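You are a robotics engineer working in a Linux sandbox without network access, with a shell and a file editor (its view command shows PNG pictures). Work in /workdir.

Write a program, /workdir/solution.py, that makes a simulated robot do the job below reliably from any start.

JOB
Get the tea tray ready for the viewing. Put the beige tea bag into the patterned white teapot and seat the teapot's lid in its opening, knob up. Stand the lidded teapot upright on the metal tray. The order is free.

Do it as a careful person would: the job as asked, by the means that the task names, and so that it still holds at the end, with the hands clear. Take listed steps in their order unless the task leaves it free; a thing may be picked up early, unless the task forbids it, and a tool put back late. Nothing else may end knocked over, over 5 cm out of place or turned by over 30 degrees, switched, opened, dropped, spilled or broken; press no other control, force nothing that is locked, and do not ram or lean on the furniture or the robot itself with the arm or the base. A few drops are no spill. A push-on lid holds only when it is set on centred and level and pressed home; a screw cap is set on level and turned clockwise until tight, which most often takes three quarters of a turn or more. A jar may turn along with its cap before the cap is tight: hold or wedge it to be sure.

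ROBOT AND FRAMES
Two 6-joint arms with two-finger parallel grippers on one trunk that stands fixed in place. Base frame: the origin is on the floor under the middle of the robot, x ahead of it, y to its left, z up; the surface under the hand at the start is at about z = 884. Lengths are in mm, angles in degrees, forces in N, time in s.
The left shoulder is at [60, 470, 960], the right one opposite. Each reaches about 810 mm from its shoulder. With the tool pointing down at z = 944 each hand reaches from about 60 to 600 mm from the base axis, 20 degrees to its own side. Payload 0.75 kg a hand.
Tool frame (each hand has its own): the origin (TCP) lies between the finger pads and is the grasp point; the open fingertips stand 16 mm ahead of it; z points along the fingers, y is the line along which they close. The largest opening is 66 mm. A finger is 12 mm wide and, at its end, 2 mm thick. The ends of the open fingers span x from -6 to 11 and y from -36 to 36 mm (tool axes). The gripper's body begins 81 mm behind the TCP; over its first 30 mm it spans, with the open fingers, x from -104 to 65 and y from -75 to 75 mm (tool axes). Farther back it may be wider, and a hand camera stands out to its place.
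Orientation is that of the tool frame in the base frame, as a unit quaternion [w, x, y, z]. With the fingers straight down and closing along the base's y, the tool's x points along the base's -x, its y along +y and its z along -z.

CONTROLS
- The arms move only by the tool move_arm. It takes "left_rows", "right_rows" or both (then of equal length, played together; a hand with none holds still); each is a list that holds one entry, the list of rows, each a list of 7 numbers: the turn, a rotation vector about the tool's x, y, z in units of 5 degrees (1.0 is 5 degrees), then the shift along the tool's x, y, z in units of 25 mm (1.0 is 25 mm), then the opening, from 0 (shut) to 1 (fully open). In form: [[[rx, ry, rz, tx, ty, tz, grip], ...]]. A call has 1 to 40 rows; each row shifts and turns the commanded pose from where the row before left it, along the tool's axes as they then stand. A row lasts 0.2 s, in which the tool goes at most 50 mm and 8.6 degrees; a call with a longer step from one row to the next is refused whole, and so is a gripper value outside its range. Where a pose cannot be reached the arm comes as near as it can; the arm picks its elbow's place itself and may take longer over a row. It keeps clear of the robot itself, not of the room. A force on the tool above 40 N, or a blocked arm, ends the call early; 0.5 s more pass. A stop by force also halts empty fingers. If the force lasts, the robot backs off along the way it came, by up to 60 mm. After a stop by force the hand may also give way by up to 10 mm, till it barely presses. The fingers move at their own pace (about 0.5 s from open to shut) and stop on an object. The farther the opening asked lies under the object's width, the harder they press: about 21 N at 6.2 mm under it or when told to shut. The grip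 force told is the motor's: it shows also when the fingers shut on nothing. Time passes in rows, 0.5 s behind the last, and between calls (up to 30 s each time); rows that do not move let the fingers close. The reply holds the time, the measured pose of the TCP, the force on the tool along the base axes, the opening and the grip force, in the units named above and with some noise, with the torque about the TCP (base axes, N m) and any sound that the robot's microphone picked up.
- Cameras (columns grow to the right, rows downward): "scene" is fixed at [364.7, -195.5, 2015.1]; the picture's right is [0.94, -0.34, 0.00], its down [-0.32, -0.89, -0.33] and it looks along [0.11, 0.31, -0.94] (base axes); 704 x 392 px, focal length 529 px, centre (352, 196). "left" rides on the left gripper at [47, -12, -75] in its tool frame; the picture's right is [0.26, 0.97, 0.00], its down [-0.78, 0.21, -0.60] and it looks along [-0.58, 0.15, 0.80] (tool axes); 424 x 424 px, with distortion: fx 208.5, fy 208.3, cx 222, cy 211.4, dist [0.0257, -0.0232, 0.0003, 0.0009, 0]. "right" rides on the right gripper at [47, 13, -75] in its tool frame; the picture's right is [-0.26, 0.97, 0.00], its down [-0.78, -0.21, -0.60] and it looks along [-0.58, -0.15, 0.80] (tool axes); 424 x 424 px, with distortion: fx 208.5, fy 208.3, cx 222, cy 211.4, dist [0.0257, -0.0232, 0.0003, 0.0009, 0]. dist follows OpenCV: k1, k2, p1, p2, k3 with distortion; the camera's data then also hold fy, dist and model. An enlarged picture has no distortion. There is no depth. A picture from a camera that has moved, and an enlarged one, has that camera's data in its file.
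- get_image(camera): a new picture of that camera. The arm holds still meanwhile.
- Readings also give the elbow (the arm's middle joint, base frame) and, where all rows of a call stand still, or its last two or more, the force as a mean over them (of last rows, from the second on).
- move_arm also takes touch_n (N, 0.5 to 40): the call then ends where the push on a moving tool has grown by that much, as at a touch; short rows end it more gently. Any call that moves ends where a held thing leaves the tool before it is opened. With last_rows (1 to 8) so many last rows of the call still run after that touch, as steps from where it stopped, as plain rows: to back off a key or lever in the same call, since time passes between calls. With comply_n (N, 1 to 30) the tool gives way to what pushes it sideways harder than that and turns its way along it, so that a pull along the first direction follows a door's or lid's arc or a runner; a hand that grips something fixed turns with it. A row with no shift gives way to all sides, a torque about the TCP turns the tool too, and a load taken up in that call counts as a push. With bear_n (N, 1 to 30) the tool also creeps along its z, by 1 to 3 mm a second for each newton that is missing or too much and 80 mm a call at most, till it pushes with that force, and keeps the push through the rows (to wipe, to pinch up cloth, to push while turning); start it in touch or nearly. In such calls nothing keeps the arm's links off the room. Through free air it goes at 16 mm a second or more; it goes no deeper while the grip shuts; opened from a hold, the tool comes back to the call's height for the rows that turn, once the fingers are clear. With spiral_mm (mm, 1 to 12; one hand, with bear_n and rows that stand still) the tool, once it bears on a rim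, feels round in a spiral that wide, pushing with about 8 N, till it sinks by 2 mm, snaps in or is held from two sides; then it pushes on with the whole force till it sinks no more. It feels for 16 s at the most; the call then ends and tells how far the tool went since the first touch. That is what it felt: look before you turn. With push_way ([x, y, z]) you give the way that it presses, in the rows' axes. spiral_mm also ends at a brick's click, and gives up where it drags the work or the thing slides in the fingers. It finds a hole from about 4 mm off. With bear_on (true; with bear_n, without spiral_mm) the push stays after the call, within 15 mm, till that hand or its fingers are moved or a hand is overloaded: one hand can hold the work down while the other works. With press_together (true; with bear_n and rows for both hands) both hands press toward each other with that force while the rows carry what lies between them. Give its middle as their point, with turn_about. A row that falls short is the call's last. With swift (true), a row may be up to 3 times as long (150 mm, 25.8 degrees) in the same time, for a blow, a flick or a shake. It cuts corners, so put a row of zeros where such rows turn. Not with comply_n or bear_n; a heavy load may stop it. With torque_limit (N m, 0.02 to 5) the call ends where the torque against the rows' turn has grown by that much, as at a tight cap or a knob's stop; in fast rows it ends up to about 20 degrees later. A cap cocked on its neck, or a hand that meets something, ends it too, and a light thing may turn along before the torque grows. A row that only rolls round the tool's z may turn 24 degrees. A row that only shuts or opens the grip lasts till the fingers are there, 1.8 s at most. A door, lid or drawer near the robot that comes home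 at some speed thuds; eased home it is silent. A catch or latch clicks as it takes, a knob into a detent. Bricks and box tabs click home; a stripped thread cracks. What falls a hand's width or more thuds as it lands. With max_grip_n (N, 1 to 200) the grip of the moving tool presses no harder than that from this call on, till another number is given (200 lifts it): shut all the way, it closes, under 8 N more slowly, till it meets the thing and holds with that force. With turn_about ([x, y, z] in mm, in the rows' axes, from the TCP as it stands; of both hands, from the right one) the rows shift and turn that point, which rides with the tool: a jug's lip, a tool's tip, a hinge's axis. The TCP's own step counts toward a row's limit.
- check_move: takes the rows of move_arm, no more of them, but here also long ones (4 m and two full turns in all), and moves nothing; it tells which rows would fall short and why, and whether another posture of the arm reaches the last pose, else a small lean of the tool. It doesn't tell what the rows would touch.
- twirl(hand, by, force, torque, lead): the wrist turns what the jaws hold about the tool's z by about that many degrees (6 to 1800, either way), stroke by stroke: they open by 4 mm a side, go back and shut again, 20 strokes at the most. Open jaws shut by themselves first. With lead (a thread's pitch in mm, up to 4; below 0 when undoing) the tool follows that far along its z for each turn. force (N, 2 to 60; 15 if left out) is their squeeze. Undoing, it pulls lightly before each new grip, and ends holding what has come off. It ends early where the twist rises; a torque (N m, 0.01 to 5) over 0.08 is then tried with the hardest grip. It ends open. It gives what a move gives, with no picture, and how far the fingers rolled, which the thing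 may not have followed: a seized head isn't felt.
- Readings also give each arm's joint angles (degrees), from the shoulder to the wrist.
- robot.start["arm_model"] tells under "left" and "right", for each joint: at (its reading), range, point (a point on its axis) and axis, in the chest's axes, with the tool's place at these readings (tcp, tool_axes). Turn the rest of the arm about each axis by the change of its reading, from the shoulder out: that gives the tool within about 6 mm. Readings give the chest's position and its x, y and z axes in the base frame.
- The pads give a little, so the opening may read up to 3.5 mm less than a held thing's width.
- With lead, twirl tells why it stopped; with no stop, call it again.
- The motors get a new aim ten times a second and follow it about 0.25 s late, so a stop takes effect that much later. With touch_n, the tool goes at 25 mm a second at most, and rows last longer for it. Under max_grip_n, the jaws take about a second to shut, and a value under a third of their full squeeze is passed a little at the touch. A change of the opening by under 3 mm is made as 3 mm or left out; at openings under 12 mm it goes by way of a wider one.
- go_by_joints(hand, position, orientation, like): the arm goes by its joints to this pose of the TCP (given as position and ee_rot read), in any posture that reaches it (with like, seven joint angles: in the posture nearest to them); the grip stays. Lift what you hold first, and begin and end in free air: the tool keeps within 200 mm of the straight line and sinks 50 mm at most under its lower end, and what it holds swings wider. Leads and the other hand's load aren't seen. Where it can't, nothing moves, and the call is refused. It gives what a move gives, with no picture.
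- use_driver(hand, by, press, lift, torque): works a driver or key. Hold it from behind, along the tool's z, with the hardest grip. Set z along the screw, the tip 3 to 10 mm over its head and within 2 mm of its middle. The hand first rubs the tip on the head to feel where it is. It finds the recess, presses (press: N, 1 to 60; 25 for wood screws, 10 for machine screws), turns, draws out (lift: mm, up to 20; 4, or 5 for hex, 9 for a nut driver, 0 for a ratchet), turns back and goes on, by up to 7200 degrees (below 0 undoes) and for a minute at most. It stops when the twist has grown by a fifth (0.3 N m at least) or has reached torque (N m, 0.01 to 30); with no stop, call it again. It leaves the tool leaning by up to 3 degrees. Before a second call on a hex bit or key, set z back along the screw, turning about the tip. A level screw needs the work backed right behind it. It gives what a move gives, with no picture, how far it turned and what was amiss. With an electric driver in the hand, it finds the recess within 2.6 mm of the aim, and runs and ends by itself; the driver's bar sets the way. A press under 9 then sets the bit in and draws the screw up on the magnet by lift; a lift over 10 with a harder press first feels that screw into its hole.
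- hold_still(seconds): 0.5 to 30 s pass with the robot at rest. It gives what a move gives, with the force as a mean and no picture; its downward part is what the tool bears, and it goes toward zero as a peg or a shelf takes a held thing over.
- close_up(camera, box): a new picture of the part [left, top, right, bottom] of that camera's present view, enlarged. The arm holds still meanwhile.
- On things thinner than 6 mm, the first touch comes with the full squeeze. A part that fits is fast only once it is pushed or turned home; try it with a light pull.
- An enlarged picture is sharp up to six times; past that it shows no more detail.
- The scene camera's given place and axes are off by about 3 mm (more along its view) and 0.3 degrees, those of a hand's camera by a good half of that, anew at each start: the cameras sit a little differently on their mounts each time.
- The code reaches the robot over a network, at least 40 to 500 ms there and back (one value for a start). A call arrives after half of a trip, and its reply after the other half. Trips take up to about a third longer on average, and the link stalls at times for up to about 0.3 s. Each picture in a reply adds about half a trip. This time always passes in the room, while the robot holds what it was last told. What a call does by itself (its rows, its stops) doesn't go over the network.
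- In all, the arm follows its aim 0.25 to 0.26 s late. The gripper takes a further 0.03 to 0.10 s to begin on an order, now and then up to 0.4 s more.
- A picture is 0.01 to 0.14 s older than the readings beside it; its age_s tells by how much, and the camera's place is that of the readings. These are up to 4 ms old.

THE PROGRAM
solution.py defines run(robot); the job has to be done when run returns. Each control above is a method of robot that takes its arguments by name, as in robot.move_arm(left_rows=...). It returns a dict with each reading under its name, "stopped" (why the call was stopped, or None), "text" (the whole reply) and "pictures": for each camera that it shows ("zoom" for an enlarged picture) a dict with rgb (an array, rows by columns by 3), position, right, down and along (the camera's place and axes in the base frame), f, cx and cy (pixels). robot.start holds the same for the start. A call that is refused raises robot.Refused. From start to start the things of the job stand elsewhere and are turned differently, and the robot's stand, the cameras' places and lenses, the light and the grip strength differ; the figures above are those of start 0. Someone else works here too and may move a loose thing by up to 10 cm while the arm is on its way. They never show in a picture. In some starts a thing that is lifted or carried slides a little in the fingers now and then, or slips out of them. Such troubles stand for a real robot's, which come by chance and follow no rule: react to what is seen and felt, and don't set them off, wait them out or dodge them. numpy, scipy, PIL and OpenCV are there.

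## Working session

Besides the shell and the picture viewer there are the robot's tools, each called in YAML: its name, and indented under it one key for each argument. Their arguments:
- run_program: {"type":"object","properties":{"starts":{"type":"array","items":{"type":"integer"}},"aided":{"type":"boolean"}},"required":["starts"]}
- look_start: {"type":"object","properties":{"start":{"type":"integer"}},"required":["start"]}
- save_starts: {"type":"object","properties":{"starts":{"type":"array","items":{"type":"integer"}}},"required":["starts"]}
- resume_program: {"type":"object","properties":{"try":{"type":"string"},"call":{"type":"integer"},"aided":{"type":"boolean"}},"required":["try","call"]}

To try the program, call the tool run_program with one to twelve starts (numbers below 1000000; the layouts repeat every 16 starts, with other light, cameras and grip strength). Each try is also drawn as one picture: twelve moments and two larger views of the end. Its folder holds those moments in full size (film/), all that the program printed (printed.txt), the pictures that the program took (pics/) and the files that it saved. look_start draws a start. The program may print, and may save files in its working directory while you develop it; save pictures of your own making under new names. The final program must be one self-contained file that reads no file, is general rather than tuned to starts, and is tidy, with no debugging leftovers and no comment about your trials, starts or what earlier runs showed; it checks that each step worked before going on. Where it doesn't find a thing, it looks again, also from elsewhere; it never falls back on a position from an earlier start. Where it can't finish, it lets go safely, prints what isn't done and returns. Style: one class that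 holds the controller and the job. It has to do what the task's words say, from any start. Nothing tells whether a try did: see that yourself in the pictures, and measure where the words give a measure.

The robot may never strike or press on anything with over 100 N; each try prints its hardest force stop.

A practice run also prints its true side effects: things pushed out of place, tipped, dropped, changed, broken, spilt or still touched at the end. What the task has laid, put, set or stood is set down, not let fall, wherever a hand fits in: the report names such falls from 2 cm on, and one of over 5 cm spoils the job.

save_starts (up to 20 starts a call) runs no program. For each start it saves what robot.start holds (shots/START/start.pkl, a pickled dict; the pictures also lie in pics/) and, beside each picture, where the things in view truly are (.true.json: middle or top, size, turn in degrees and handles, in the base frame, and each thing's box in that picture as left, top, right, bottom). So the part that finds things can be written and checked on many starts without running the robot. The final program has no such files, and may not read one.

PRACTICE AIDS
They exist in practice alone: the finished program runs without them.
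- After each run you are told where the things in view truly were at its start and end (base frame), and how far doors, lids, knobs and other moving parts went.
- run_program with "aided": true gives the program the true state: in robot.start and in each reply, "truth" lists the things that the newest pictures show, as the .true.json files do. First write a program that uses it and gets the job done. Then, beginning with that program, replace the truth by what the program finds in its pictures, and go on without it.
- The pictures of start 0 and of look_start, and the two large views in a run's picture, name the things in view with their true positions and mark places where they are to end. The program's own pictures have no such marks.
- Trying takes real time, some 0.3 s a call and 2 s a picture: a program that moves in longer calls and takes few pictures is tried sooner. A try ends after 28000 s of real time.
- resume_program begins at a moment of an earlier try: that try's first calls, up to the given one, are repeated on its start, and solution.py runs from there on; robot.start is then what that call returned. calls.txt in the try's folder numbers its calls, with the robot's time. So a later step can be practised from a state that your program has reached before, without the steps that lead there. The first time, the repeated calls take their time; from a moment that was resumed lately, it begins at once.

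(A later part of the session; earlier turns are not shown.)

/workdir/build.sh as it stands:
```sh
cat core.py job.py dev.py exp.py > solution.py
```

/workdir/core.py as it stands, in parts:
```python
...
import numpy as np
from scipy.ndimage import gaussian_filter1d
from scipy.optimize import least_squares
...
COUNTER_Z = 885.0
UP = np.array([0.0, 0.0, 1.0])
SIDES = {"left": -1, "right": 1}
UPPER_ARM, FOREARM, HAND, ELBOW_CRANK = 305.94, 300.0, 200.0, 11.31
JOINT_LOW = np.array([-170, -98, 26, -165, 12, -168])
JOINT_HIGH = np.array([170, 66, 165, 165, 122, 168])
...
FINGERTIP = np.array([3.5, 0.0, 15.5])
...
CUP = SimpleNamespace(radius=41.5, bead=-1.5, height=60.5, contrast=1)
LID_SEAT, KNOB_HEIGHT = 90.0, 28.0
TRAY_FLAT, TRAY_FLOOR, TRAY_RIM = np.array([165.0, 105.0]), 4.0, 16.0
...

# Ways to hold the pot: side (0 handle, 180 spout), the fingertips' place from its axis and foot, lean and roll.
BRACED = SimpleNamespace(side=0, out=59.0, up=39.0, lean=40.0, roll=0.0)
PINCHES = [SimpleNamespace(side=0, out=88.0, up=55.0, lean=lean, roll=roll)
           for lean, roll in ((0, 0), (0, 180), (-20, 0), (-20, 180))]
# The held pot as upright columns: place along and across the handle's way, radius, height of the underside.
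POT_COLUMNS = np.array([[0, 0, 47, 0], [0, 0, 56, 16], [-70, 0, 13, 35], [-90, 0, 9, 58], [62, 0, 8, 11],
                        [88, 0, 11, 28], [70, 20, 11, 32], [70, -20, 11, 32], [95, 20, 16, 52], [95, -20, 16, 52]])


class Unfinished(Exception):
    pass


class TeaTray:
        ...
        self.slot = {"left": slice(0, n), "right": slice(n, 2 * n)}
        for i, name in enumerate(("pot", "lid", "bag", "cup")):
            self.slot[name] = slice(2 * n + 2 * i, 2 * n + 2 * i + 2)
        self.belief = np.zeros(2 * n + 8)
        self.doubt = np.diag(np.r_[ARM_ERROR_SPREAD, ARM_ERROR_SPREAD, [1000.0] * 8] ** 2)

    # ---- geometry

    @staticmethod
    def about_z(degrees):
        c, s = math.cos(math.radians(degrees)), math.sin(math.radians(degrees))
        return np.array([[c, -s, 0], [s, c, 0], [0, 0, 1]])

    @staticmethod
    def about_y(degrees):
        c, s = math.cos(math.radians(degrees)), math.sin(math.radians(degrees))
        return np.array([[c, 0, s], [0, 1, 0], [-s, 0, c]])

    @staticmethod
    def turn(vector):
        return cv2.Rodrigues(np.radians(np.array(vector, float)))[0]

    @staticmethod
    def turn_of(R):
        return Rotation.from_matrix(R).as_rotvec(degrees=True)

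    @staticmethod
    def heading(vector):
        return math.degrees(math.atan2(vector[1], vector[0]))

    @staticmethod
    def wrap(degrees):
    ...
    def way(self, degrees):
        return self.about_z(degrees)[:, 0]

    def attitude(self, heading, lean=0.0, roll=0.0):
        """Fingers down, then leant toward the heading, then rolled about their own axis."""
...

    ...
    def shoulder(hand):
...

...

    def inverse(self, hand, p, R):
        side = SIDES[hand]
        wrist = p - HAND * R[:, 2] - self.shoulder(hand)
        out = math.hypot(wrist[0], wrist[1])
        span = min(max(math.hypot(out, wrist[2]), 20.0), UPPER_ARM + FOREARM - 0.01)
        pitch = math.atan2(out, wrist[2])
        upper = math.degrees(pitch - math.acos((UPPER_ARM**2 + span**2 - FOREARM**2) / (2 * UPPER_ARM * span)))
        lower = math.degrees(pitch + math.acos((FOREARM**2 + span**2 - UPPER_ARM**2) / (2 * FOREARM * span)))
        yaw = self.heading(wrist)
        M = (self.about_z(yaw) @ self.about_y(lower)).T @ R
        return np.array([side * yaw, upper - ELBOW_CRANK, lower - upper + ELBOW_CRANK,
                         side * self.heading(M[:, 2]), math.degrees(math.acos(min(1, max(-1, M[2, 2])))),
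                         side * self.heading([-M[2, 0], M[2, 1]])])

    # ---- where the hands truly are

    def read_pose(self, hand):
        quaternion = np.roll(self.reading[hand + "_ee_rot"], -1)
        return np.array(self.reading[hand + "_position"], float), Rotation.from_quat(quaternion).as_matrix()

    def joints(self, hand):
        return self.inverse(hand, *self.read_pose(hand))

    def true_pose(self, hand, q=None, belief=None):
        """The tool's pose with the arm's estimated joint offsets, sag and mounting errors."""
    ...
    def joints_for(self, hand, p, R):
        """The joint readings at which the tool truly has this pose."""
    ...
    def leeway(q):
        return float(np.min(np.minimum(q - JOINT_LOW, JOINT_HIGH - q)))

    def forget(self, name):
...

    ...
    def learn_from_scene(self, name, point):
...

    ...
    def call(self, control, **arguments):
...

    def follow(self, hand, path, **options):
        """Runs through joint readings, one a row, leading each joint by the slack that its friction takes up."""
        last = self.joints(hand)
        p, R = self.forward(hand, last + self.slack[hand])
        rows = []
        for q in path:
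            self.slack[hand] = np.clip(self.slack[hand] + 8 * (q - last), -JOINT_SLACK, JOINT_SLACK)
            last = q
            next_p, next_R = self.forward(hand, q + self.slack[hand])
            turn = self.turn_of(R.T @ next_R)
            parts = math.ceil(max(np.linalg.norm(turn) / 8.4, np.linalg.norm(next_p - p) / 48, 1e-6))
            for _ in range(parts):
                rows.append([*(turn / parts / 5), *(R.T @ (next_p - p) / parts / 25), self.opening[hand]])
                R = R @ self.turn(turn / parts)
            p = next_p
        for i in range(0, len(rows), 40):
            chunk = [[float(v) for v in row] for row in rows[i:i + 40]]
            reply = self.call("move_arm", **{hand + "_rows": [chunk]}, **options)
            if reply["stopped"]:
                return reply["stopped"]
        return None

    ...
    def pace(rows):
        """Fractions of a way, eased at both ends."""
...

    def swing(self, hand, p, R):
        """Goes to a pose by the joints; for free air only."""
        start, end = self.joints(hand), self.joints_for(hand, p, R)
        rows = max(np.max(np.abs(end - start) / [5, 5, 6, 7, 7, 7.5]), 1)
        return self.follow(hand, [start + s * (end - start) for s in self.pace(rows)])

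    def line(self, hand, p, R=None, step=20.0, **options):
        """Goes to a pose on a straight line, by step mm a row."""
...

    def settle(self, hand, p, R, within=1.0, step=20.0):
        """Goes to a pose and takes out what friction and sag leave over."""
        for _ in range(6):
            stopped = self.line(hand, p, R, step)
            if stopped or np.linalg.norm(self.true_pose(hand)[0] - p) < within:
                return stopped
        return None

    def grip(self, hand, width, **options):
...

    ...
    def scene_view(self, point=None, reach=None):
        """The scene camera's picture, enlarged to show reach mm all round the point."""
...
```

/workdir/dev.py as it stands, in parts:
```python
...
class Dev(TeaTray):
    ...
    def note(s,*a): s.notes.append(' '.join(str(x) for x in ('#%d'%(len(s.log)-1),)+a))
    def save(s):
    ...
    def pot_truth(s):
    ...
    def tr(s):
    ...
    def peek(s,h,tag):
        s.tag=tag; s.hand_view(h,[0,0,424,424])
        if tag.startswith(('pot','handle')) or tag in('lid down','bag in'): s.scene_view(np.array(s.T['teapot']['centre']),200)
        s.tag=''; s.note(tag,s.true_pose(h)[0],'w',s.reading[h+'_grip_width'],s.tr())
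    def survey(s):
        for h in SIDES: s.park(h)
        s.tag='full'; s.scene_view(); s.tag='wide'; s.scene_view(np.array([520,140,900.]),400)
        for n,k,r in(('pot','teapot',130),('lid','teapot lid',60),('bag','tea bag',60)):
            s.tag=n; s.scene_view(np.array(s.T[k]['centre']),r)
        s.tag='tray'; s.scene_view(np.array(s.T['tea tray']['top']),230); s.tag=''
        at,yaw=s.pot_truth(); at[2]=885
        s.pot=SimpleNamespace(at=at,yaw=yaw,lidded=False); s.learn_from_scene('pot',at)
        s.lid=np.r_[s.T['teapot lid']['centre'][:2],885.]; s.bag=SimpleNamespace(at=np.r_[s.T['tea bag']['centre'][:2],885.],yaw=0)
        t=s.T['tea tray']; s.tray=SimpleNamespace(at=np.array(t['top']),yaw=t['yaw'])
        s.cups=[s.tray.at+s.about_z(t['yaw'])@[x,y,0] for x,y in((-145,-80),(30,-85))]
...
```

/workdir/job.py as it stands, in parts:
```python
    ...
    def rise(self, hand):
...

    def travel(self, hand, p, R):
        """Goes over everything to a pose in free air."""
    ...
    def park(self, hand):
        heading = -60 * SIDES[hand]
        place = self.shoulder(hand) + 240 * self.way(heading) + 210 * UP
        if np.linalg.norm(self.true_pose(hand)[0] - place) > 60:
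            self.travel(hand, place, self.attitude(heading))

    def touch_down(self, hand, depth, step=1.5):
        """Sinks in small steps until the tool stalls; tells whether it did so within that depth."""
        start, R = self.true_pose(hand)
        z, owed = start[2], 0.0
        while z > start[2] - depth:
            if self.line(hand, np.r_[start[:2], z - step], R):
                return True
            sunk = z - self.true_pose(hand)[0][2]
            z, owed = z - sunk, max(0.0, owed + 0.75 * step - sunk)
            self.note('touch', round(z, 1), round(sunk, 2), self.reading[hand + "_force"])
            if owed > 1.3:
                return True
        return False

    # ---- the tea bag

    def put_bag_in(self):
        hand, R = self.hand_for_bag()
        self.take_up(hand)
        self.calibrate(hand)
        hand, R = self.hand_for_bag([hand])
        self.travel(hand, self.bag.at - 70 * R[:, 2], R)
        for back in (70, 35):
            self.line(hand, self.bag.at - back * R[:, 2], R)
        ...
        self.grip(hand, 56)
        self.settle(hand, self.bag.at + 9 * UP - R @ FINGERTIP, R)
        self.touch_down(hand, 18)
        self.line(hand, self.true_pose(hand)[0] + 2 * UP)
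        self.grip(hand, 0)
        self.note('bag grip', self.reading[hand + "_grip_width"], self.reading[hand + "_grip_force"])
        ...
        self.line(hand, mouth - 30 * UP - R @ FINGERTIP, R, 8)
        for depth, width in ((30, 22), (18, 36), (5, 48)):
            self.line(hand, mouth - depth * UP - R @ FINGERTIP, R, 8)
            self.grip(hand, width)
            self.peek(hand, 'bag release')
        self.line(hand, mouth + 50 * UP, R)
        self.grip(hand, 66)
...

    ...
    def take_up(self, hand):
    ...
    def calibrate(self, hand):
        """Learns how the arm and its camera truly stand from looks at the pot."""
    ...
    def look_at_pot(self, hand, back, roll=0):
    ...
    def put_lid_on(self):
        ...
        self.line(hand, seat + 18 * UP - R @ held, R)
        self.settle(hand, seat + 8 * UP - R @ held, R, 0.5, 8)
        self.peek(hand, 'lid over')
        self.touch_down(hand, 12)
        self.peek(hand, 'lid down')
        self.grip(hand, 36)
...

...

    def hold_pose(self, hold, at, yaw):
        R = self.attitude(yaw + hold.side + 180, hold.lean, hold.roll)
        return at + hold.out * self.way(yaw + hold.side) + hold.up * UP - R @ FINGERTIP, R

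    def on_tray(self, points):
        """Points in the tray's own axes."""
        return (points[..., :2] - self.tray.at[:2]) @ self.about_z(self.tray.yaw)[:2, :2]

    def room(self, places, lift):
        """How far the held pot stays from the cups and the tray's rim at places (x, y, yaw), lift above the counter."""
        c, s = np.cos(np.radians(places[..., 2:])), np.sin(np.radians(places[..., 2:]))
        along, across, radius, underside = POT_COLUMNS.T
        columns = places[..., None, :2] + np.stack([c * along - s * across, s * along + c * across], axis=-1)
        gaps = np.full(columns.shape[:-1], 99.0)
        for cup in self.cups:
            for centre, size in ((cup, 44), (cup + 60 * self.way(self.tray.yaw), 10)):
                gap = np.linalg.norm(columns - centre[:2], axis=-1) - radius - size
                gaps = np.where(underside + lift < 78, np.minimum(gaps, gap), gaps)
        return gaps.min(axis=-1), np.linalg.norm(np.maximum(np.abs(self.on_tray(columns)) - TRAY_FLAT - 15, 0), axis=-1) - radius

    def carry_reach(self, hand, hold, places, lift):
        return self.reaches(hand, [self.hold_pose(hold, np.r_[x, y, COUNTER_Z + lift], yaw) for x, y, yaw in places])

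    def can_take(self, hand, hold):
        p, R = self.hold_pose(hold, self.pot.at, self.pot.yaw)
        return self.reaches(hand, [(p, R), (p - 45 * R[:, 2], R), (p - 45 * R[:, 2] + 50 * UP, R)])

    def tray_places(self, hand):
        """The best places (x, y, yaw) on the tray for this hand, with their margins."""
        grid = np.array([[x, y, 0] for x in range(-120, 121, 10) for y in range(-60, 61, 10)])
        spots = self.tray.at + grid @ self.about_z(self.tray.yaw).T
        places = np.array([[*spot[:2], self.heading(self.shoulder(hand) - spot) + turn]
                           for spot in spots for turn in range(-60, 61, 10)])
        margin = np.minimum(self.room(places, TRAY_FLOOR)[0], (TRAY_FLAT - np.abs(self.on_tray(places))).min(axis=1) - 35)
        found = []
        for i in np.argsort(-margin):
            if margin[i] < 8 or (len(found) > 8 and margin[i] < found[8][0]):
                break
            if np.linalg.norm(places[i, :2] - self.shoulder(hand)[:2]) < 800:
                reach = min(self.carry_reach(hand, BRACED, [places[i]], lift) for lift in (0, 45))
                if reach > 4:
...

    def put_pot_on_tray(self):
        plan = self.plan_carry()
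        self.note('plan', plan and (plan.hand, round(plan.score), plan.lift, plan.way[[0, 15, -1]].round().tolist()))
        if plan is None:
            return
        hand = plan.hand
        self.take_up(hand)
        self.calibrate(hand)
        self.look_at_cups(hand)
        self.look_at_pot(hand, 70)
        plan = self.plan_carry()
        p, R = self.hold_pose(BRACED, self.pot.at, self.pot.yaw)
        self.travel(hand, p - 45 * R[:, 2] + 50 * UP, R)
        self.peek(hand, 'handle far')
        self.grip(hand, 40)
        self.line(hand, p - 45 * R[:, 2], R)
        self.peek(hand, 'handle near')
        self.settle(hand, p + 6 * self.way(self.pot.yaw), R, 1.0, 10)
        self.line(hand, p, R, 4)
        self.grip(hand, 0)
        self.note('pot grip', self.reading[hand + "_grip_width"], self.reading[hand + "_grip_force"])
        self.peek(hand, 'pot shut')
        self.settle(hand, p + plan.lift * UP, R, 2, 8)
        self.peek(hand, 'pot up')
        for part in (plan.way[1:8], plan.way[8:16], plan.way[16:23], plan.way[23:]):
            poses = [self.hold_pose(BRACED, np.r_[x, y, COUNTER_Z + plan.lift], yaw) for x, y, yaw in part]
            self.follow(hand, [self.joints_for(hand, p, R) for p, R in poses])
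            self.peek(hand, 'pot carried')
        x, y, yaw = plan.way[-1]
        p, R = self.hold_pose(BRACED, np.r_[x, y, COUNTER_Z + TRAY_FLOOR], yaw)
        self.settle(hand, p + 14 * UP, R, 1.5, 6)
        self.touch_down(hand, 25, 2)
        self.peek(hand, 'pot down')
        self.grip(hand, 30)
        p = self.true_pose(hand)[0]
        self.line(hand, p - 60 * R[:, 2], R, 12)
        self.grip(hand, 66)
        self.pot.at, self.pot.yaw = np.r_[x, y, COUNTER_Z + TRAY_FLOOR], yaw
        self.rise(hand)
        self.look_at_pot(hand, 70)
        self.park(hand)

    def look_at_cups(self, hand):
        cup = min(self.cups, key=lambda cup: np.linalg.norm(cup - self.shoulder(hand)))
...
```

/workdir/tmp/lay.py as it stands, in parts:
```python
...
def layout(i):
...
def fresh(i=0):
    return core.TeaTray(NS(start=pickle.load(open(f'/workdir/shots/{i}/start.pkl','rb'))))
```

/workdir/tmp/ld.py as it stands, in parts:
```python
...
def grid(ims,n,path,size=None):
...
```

View /workdir/tmp/a.png

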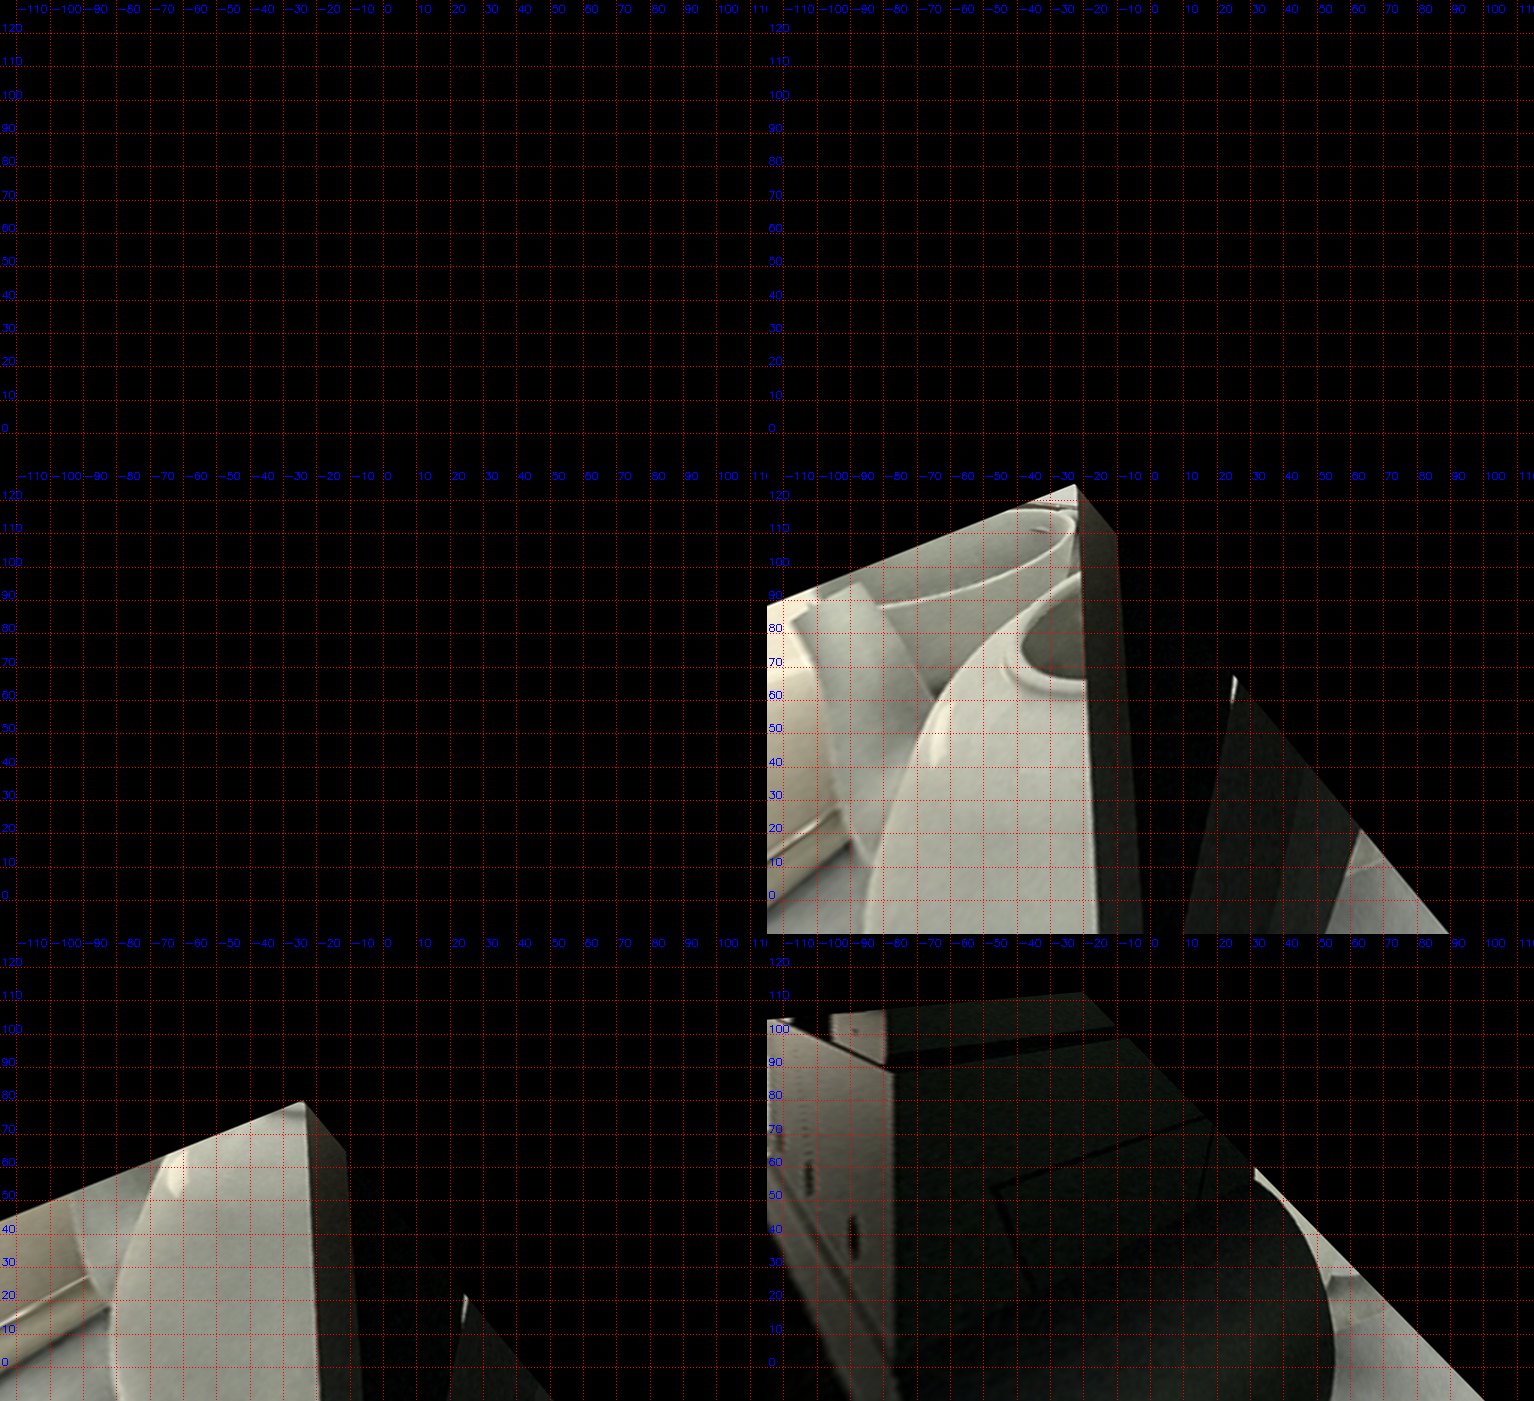

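```bash
cd /workdir && python - <<'EOF'
s=open('core.py').read()
a=s.index('    @staticmethod\n    def about_z'); b=s.index('    @staticmethod\n    def turn(vector)')
s=s[:a]+'''    @staticmethod
    def about(degrees, i, j):
        """Rotations that turn axis i toward axis j, for one angle or an array of them."""
        angle = np.radians(degrees)
        R = np.zeros(np.shape(angle) + (3, 3))
        R[..., i, i] = R[..., j, j] = np.cos(angle)
        R[..., j, i], R[..., i, j], R[..., 3 - i - j, 3 - i - j] = np.sin(angle), -np.sin(angle), 1
        return R

    def about_z(self, degrees):
        return self.about(degrees, 0, 1)

    def about_y(self, degrees):
        return self.about(degrees, 2, 0)

'''+s[b:]
s=s.replace('''        return math.degrees(math.atan2(vector[1], vector[0]))''','''        return np.degrees(np.arctan2(vector[..., 1], vector[..., 0]))''')
s=s.replace("return self.about_z(degrees)[:, 0]","return self.about_z(degrees)[..., 0]")
a=s.index('    def inverse(self'); b=s.index('    # ---- where the hands truly are')
s=s[:a]+'''    def inverse(self, hand, p, R):
        side = SIDES[hand]
        wrist = p - HAND * R[..., 2] - self.shoulder(hand)
        span = np.clip(np.linalg.norm(wrist, axis=-1), 20.0, UPPER_ARM + FOREARM - 0.01)
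        pitch = np.arctan2(np.linalg.norm(wrist[..., :2], axis=-1), wrist[..., 2])
        upper = np.degrees(pitch - np.arccos((UPPER_ARM**2 + span**2 - FOREARM**2) / (2 * UPPER_ARM * span)))
        lower = np.degrees(pitch + np.arccos((FOREARM**2 + span**2 - UPPER_ARM**2) / (2 * FOREARM * span)))
        yaw = self.heading(wrist)
        M = (self.about_z(yaw) @ self.about_y(lower)).swapaxes(-1, -2) @ R
        return np.stack([side * yaw, upper - ELBOW_CRANK, lower - upper + ELBOW_CRANK, side * self.heading(M[..., 2]),
                         np.degrees(np.arccos(np.clip(M[..., 2, 2], -1, 1))),
                         side * self.heading(M[..., 2, :] * [-1, 1, 0])], axis=-1)

'''+s[b:]
s=s.replace("return float(np.min(np.minimum(q - JOINT_LOW, JOINT_HIGH - q)))","return np.min(np.minimum(q - JOINT_LOW, JOINT_HIGH - q), axis=-1)")
s=s.replace("from scipy.ndimage import gaussian_filter1d","from scipy.ndimage import gaussian_filter1d, grey_erosion, maximum_filter1d")
a=s.index('# Ways to hold the pot'); b=s.index('class Unfinished')
s=s[:a]+'''# Ways to hold the pot: side (0 handle, 180 spout), the fingertips' place from its axis and foot, lean and roll.
BRACED = SimpleNamespace(side=0, out=59.0, up=39.0, lean=40.0, roll=0.0)
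PINCHES = [SimpleNamespace(side=side, out=out, up=up, lean=lean, roll=roll) for side, out, up, lean, roll in
           ((0, 88, 52, 0, 0), (0, 88, 52, 0, 180), (180, 81, 60, 35, 0))]
# The pot and the hand on its handle as upright columns: place along and across the handle's way, radius, underside.
POT_COLUMNS = np.array([[0, 0, 47, 0], [0, 0, 56, 16], [-72, 0, 15, 25], [-92, 0, 11, 55], [62, 0, 8, 11],
                        [88, 0, 11, 28], [70, 16, 11, 32], [70, -16, 11, 32], [95, 16, 16, 52], [95, -16, 16, 52],
                        [150, 0, 30, 55]])
LOW_LIFT, HIGH_LIFT, NEVER = 38.0, 92.0, 1e6


'''+s[b:]
open('core.py','w').write(s)
j=open('job.py').read()
a=j.index('    def hold_pose'); b=j.index('    def put_pot_on_tray')
j=j[:a]+'''    def hold_pose(self, hold, at, yaw):
        R = self.attitude(yaw + hold.side + 180, hold.lean, hold.roll)
        return at + hold.out * self.way(yaw + hold.side) + hold.up * UP - R @ FINGERTIP, R

    def on_tray(self, points):
        """How far points lie beyond the tray's flat, along its length and its width."""
        return np.abs((points[..., :2] - self.tray.at[:2]) @ self.about_z(self.tray.yaw)[:2, :2]) - TRAY_FLAT

    def room(self, at, yaw):
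        """How far the held pot stays from the cups and from the tray when its foot is at these places."""
        cups = rim = np.inf
        for along, across, radius, underside in POT_COLUMNS:
            column = at + self.about_z(yaw) @ [along, across, underside]
            for cup in self.cups:
                for centre, size in ((cup, 44), (cup + 60 * self.way(self.tray.yaw), 10)):
                    gap = np.linalg.norm((column - centre)[..., :2], axis=-1) - radius - size
                    cups = np.minimum(cups, np.where(column[..., 2] < cup[2] + CUP.height + 14, gap, np.inf))
            if underside < TRAY_RIM + 6:
                rim = np.minimum(rim, np.linalg.norm(np.maximum(self.on_tray(column) - 15, 0), axis=-1) - radius)
        return cups, rim

    def strain(self, hand, p, R):
        """The cost of poses near the joints' limits; a nearly straight elbow turns friction into false force."""
        error = self.belief[self.slot[hand]]
        q = self.inverse(hand, p - error[8:11], R) - error[:6]
        leeway = self.leeway(q)
        cost = 3 * np.maximum(12 - leeway, 0) + 0.15 * np.maximum(58 - q[..., 2], 0) ** 2
        return np.where((leeway > 3) & (q[..., 2] > 36), cost, NEVER)

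    def taking_cost(self, hand, hold, at, yaw):
        p, R = self.hold_pose(hold, at, yaw)
        back = p - 45 * R[..., 2]
        return 4 * sum(self.strain(hand, q, R) for q in (p, back, back + 50 * UP))

    @staticmethod
    def flood(ends, toll, steps):
        """The least cost from each node of a lattice to an end."""
        cost = np.minimum(ends + toll, NEVER)
        while True:
            better = np.minimum(cost, toll + grey_erosion(cost, structure=-steps, mode="wrap"))
            if np.array_equal(better, cost):
                return cost
            cost = better

    def plan_pot(self):
        """The next move of the pot: onto the tray or, where that is awkward, to a better stand on the counter."""
        x, y, z = self.pot.at
        xs = x + 15 * np.arange(-int(max(x - self.front, 0) / 15) - 1, (830 - x) / 15)
        ys = y + 15 * np.arange(-int((y + 330) / 15), (600 - y) / 15)
        yaw = self.pot.yaw + 10.0 * np.arange(36)
        at = np.stack(np.meshgrid(xs, ys, [COUNTER_Z], indexing="ij"), axis=-1)
        here = np.abs(xs - x).argmin(), np.abs(ys - y).argmin(), 0
        fence = np.pad(np.zeros((len(xs) - 2, len(ys) - 2, 1)), [(1, 1), (1, 1), (0, 0)], constant_values=NEVER)
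        steps = 15 * np.linalg.norm(np.indices((3, 3, 3)) - 1, axis=0)

        def squeeze(room):
            return np.where(room > 7, 0.2 * np.maximum(30 - room, 0) ** 2, NEVER)

        low_room, floor_room, (cup_room, rim_room) = (self.room(at + lift * UP, yaw)[:n] for lift, n in
                                                      ((LOW_LIFT, 1), (TRAY_FLOOR, 1), (0, 2)))
        inset = -self.on_tray(at).max(axis=-1) - 35
        plans, onward = [], NEVER
        for hand in SIDES:
            low, high = (self.strain(hand, *self.hold_pose(BRACED, at + lift * UP, yaw)) for lift in (LOW_LIFT, HIGH_LIFT))
            over = high + 150 < low + squeeze(low_room[0])
            toll = fence + np.where(over, high + 150, low + squeeze(low_room[0]))
            cost = self.flood(6 * (squeeze(floor_room[0]) + squeeze(inset) + low), toll, steps)
            total = cost + self.taking_cost(hand, BRACED, at, yaw) + 150 * (not self.mount[hand].shift.any())
            onward = np.minimum(onward, total)
            plans.append((total[here], hand, BRACED, cost, toll, np.where(over, HIGH_LIFT, LOW_LIFT), True))
        if min(plan[0] for plan in plans) > 2500:
            clear = np.minimum(cup_room, rim_room + 10)
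            toll_here = squeeze(np.maximum(clear, 8 * (clear >= clear[here] - 2)))
            stands = onward + 6 * squeeze(clear) + NEVER * (np.abs(at[..., 1] - y) > 160)
            for hand in SIDES:
                for hold in (BRACED, *PINCHES):
                    taking = self.taking_cost(hand, hold, self.pot.at, self.pot.yaw)
                    if taking < NEVER:
                        lift = 10.0 * (hold is BRACED)
                        toll = fence + toll_here + 20 + self.strain(hand, *self.hold_pose(hold, at + lift * UP, yaw))
                        cost = self.flood(stands, toll, steps)
                        extra = 700 + 500 * (hold is not BRACED) + 500 * (hold.side > 0)
                        plans.append((cost[here] + taking + extra, hand, hold, cost, toll, np.full(cost.shape, lift), False))
        total, hand, hold, cost, toll, lifts, final = min(plans, key=lambda plan: plan[0])
        if total >= NEVER:
            return None
        nodes = [np.array(here)]
        moves = np.indices((3, 3, 3)).reshape(3, -1).T - 1
        while True:
            around = nodes[-1] + moves
            rest = cost[around[:, 0], around[:, 1], around[:, 2] % 36] + steps.ravel()
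            rest[13] = np.inf
            if rest.min() + toll[nodes[-1][0], nodes[-1][1], nodes[-1][2] % 36] > cost[nodes[-1][0], nodes[-1][1], nodes[-1][2] % 36] + 1e-6:
                break
            nodes.append(around[rest.argmin()])
        i, j, k = np.array(nodes).T
        way = np.c_[xs[i], ys[j], COUNTER_Z + maximum_filter1d(lifts[i, j, k % 36], 3), self.pot.yaw + 10.0 * k]
        return SimpleNamespace(hand=hand, hold=hold, way=way, final=final, cost=total)

'''+j[b:]
open('job.py','w').write(j)
EOF
sh build.sh; cat > tmp/n6.py <<'EOF'
from lay import *
import time, solution
def mk(i):
    s=solution.Dev(NS(start=pickle.load(open(f'/workdir/shots/{i}/start.pkl','rb'))))
    L=layout(i); s.pot=NS(at=L.pot,yaw=L.yaw); s.tray=NS(at=L.tray,yaw=L.tray_yaw); s.cups=L.cups; s.bag=NS(at=L.bag,yaw=0); s.front=L.pot[0]
    s.mount['left'].shift+=1
    return s,L
def desc(s,p):
    if p is None: return 'NONE'
    w=p.way; q=np.array([s.inverse(p.hand,*s.hold_pose(p.hold,x[:3],x[3])) for x in w]); 
    g=w[-1]; at=np.r_[g[:2],889]
    return f"{p.hand} {'final' if p.final else 'SHIFT '+str((p.hold.side,p.hold.lean,p.hold.roll))} cost {p.cost:.0f} n {len(w)} high {(w[:,2]>950).sum()} goal {g[[0,1,3]].round()} minq2 {q[:,2].min():.0f} lee {s.leeway(q).min():.0f} room {s.room(at,g[3])[0]:.0f} inset {-s.on_tray(at).max()-35:.0f}"
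def draw(s,plans):
    im=np.full((330,450,3),255,np.uint8); px=lambda p:(int((650-p[1])/2.2),int((900-p[0])/2.2))
    c=[s.tray.at+s.about_z(s.tray.yaw)@[a*180,b*120,0] for a,b in((1,1),(1,-1),(-1,-1),(-1,1))]
    cv2.polylines(im,[np.array([px(p) for p in c])],True,(0,0,0))
    for cu in s.cups: cv2.circle(im,px(cu),20,(0,0,0)); cv2.circle(im,px(cu+60*s.way(s.tray.yaw)),4,(0,0,0))
    for p in plans:
        if p is None: continue
        for n,w in enumerate(p.way):
            col=(255,0,0) if w[2]>950 else (0,0,255) if p.final else (0,160,0)
            cv2.line(im,px(w),px(w[:3]+(165 if n%4==0 else 5)*s.way(w[3])),col)
            if n in(0,len(p.way)-1): cv2.circle(im,px(w),25,col)
        cv2.putText(im,p.hand,(5,20+20*p.final),0,.6,(0,0,0))
    return im
if __name__=='__main__':
  ims=[]
  for i in range(16):
    s,L=mk(i); t=time.time(); ps=[s.plan_pot()]
    print(i,round(time.time()-t,1),desc(s,ps[0]))
    while ps[-1] is not None and not ps[-1].final and len(ps)<4:
        g=ps[-1].way[-1]; s.pot=NS(at=np.r_[g[:2],885],yaw=g[3]); ps.append(s.plan_pot()); print('     ',desc(s,ps[-1]))
    ims.append(draw(s,ps))
  grid(ims,4,'/workdir/tmp/a.png')
EOF
cd tmp && python n6.py
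```

```text
0 0.5 left final cost 472 n 16 high 0 goal [667. 190. 121.] minq2 56 lee 23 room 32 inset 30
1 0.6 right final cost 405 n 15 high 0 goal [ 592.   -7. -119.] minq2 60 lee 22 room 30 inset 28
2 0.5 left final cost 2342 n 50 high 0 goal [750. 337. 132.] minq2 42 lee 16 room 9 inset 7
3 0.7 right final cost 881 n 20 high 0 goal [ 664.  -33. -145.] minq2 47 lee 21 room 20 inset 22
4 0.6 left final cost 1196 n 39 high 0 goal [ 697.  328. -239.] minq2 54 lee 13 room 15 inset 18
5 0.6 left final cost 313 n 18 high 0 goal [625. 126. 110.] minq2 58 lee 28 room 47 inset 29
6 0.6 right final cost 937 n 21 high 0 goal [ 633.    2. -136.] minq2 49 lee 21 room 40 inset 14
7 0.7 left final cost 1046 n 33 high 0 goal [664.  35. 127.] minq2 41 lee 13 room 22 inset 25
8 0.7 left final cost 757 n 36 high 0 goal [583. 210. 100.] minq2 72 lee 35 room 46 inset 30
9 0.6 left final cost 1056 n 38 high 0 goal [ 685.  302. -248.] minq2 46 lee 13 room 20 inset 21
10 0.7 right final cost 467 n 16 high 0 goal [ 516.   98. -129.] minq2 56 lee 24 room 35 inset 24
11 0.8 left SHIFT (0, 0, 0) cost 1953 n 3 high 0 goal [336. 333. -93.] minq2 100 lee 22 room 84 inset -194
      left final cost 650 n 32 high 0 goal [ 636.  348. -253.] minq2 61 lee 16 room 29 inset 40
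12 0.6 right final cost 645 n 29 high 0 goal [ 644.  -43. -146.] minq2 59 lee 15 room 32 inset 34
13 0.5 left SHIFT (180, 35, 0) cost 2205 n 6 high 0 goal [448. 196.  56.] minq2 63 lee 26 room 239 inset -182
      left final cost 274 n 15 high 0 goal [658. 196. 116.] minq2 59 lee 24 room 44 inset 26
14 0.6 left final cost 247 n 16 high 0 goal [575. 195. 117.] minq2 90 lee 19 room 39 inset 28
15 0.8 left final cost 786 n 39 high 0 goal [597. 192.  97.] minq2 62 lee 13 room 32 inset 35
```

View /workdir/tmp/a.png

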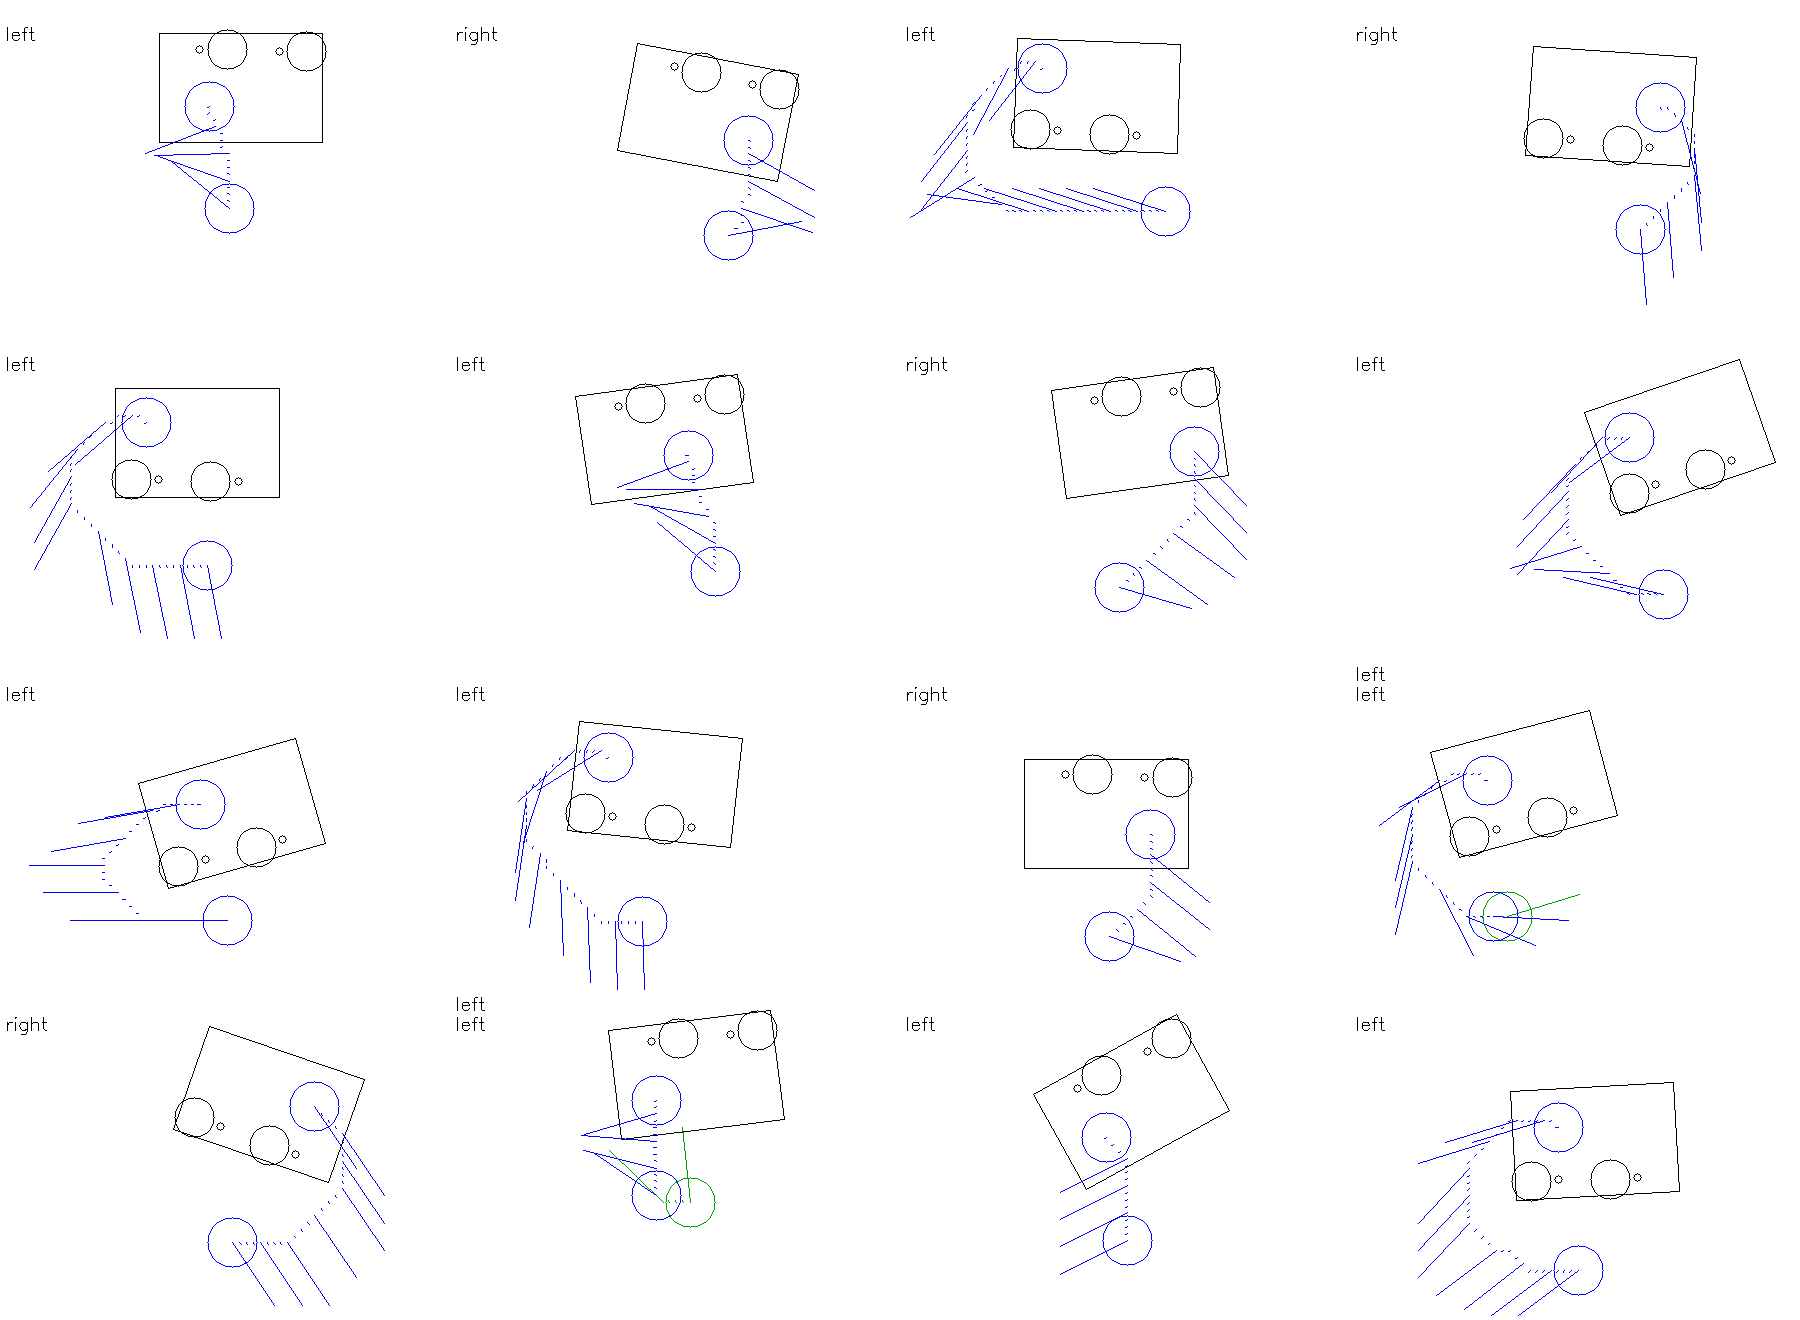

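```bash
cd /workdir && python - <<'EOF'
s=open('core.py').read()
s=s.replace("LID_SEAT, KNOB_HEIGHT = 90.0, 28.0","LID_SEAT, KNOB_HEIGHT = 87.0, 28.0")
s=s.replace('''            if reply["stopped"]:
                return reply["stopped"]''','''            if reply["stopped"]:
                self.slack[hand] = np.zeros(6)
                return reply["stopped"]''')
a=s.index('    def swing(self'); b=s.index('    def settle(self')
s=s[:a]+'''    def persist(self, hand, path, **options):
        """Follows a path; friction in a stretched arm can trip the force stop, so there it goes on after one."""
        for _ in range(6):
            stopped = self.follow(hand, path, **options)
            if not stopped or "force" not in stopped or self.joints(hand)[2] > 60:
                break
            path = path[np.abs(np.array(path) - self.joints(hand)).max(axis=1).argmin():]
        return stopped

    def swing(self, hand, p, R):
        """Goes to a pose by the joints; for free air only."""
        start, end = self.joints(hand), self.joints_for(hand, p, R)
        rows = max(np.max(np.abs(end - start) / [5, 5, 6, 7, 7, 7.5]), 1)
        return self.persist(hand, [start + s * (end - start) for s in self.pace(rows)])

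    def line(self, hand, p, R=None, step=20.0, **options):
        """Goes to a pose on a straight line, by step mm a row."""
        from_p, from_R = self.true_pose(hand)
        turn = np.zeros(3) if R is None else self.turn_of(R @ from_R.T)
        rows = max(np.linalg.norm(p - from_p) / step, np.linalg.norm(turn) / min(6.0, step / 2))
        path = [self.joints_for(hand, from_p + s * (p - from_p), self.turn(s * turn) @ from_R) for s in self.pace(rows)]
        return self.persist(hand, path, **options)

'''+s[b:]
open('core.py','w').write(s)
j=open('job.py').read()
j=j.replace("heading = -60 * SIDES[hand]","heading = 60 if hand == \"left\" else 0")
a=j.index('    def touch_down'); b=j.index('    # ---- the tea bag')
j=j[:a]+'''    def touch_down(self, hand, depth, step=1.5):
        """Goes on sinking in small steps until something bears the tool; tells whether it did within that depth."""
        top = z = self.true_pose(hand)[0][2]
        free = self.reading[hand + "_force"][2]
        for _ in range(int(depth / step) + 8):
            row = [0.0, 0.0, 0.0, *(float(v) for v in -step / 25 * self.true_pose(hand)[1][2]), self.opening[hand]]
            self.call("move_arm", **{hand + "_rows": [[row]]})
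            sunk, push = z - self.true_pose(hand)[0][2], self.reading[hand + "_force"][2]
            z -= sunk
            self.note('touch', round(z, 1), round(sunk, 2), self.reading[hand + "_force"], round(free, 1))
            if push > free + 7:
                return True
            if z < top - depth:
                return False
            if sunk > 0.6 * step:
                free += np.clip(push - free, -1.0, 1.0)
        return False

'''+j[b:]
j=j.replace('''        self.settle(hand, self.bag.at + 9 * UP - R @ FINGERTIP, R)
        self.touch_down(hand, 18)
        self.line(hand, self.true_pose(hand)[0] + 2 * UP)
''','''        self.settle(hand, self.bag.at + 24 * UP - R @ FINGERTIP, R, 2)
        self.line(hand, self.bag.at + 8 * UP - R @ FINGERTIP, R, 6)
        self.touch_down(hand, 18)
''')
j=j.replace('''        for depth, width in ((30, 22), (18, 36), (5, 48)):
            self.line(hand, mouth - depth * UP - R @ FINGERTIP, R, 8)
            self.grip(hand, width)
            self.peek(hand, 'bag release')
''','''        for depth, width in ((30, 22), (15, 38)):
            self.line(hand, mouth - depth * UP - R @ FINGERTIP, R, 8)
            self.grip(hand, width)
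''')
j=j.replace('''        self.settle(hand, seat + 8 * UP - R @ held, R, 0.5, 8)
        self.peek(hand, 'lid over')
        self.touch_down(hand, 12)
''','''        self.settle(hand, seat + 12 * UP - R @ held, R, 0.8, 8)
        self.peek(hand, 'lid over')
        for height in (8, 4, 1):
            self.line(hand, seat + height * UP - R @ held, R, 4)
            self.note('lid step', self.true_pose(hand)[0] + R @ held - seat, self.reading[hand + "_force"])
''')
a=j.index('    def put_pot_on_tray'); b=j.index('    def look_at_cups')
j=j[:a]+'''    def put_pot_on_tray(self):
        plan = self.plan_pot()
        hand = plan.hand
        self.take_up(hand)
        self.calibrate(hand)
        if plan.final:
            self.look_at_cups(hand)
        self.look_at_pot(hand, 70)
        plan = self.plan_pot()
        self.note('plan', plan.hand, vars(plan.hold), round(plan.cost), plan.way[[0, -1]].round().tolist())
        if plan.hand != hand:
            return False
        hold = plan.hold
        p, R = self.hold_pose(hold, self.pot.at, self.pot.yaw)
        self.travel(hand, p - 45 * R[:, 2] + 50 * UP, R)
        self.peek(hand, 'handle far')
        self.line(hand, p - 45 * R[:, 2], R)
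        self.peek(hand, 'handle near')
        if np.linalg.norm((self.pot_truth()[0] - self.pot.at)[:2]) > 15:
            self.note('POT MOVED at handle')
            self.rise(hand)
            return False
        self.grip(hand, 40)
        self.settle(hand, p + 6 * self.way(self.pot.yaw + hold.side), R, 1.5, 10)
        self.line(hand, p, R, 4)
        self.grip(hand, 0)
        self.note('pot grip', self.reading[hand + "_grip_width"], self.reading[hand + "_grip_force"])
        self.peek(hand, 'pot shut')
        way = plan.way
        self.settle(hand, p + (way[0, 2] - self.pot.at[2]) * UP, R, 2, 8)
        self.peek(hand, 'pot up')
        way = np.array([np.interp(np.linspace(0, len(way) - 1, 2 * len(way)), np.arange(len(way)), column) for column in way.T]).T
        way = gaussian_filter1d(np.pad(way, [(4, 4), (0, 0)], "edge"), 1.5, axis=0, mode="nearest")[2:]
        for part in np.array_split(way, math.ceil(len(way) / 18)):
            self.persist(hand, [self.joints_for(hand, *self.hold_pose(hold, node[:3], node[3])) for node in part])
            self.peek(hand, 'pot carried')
            self.note('  F', self.reading[hand + "_force"], self.joints(hand))
        x, y, _, yaw = way[-1]
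        at = np.r_[x, y, COUNTER_Z + TRAY_FLOOR * plan.final]
        p, R = self.hold_pose(hold, at, yaw)
        if hold is BRACED:
            self.line(hand, p + 12 * UP, R, 5)
            self.touch_down(hand, 25, 2)
        self.peek(hand, 'pot down')
        self.grip(hand, 30)
        p = self.true_pose(hand)[0]
        self.line(hand, p - 60 * R[:, 2], R, 12)
        self.grip(hand, 66)
        self.pot.at, self.pot.yaw = at, yaw
        self.forget("pot")
        self.rise(hand)
        self.look_at_pot(hand, 70)
        return plan.final

'''+j[b:]
open('job.py','w').write(j)
d=open('dev.py').read()
d=d.replace("s.learn_from_scene('pot',at)\n","s.learn_from_scene('pot',at); s.front=at[0]\n")
d=d.replace("if tag.startswith(('pot','handle')) or tag in('lid down','bag in')","if tag in('handle near','pot down','lid down')")
open('dev.py','w').write(d)
EOF
cat > exp.py <<'EOF'
def run(robot):
    s=Dev(robot)
    try:
        s.survey(); s.put_bag_in(); s.put_lid_on()
        for _ in range(4):
            if s.put_pot_on_tray(): break
        for h in SIDES: s.park(h)
        s.tag='end wide'; s.scene_view(np.array([520,140,900.]),400); s.tag='end pot'; s.scene_view(s.pot.at,130); s.note('end',s.tr())
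    finally: s.save()
EOF
sh build.sh
```

```text
(no output)
```

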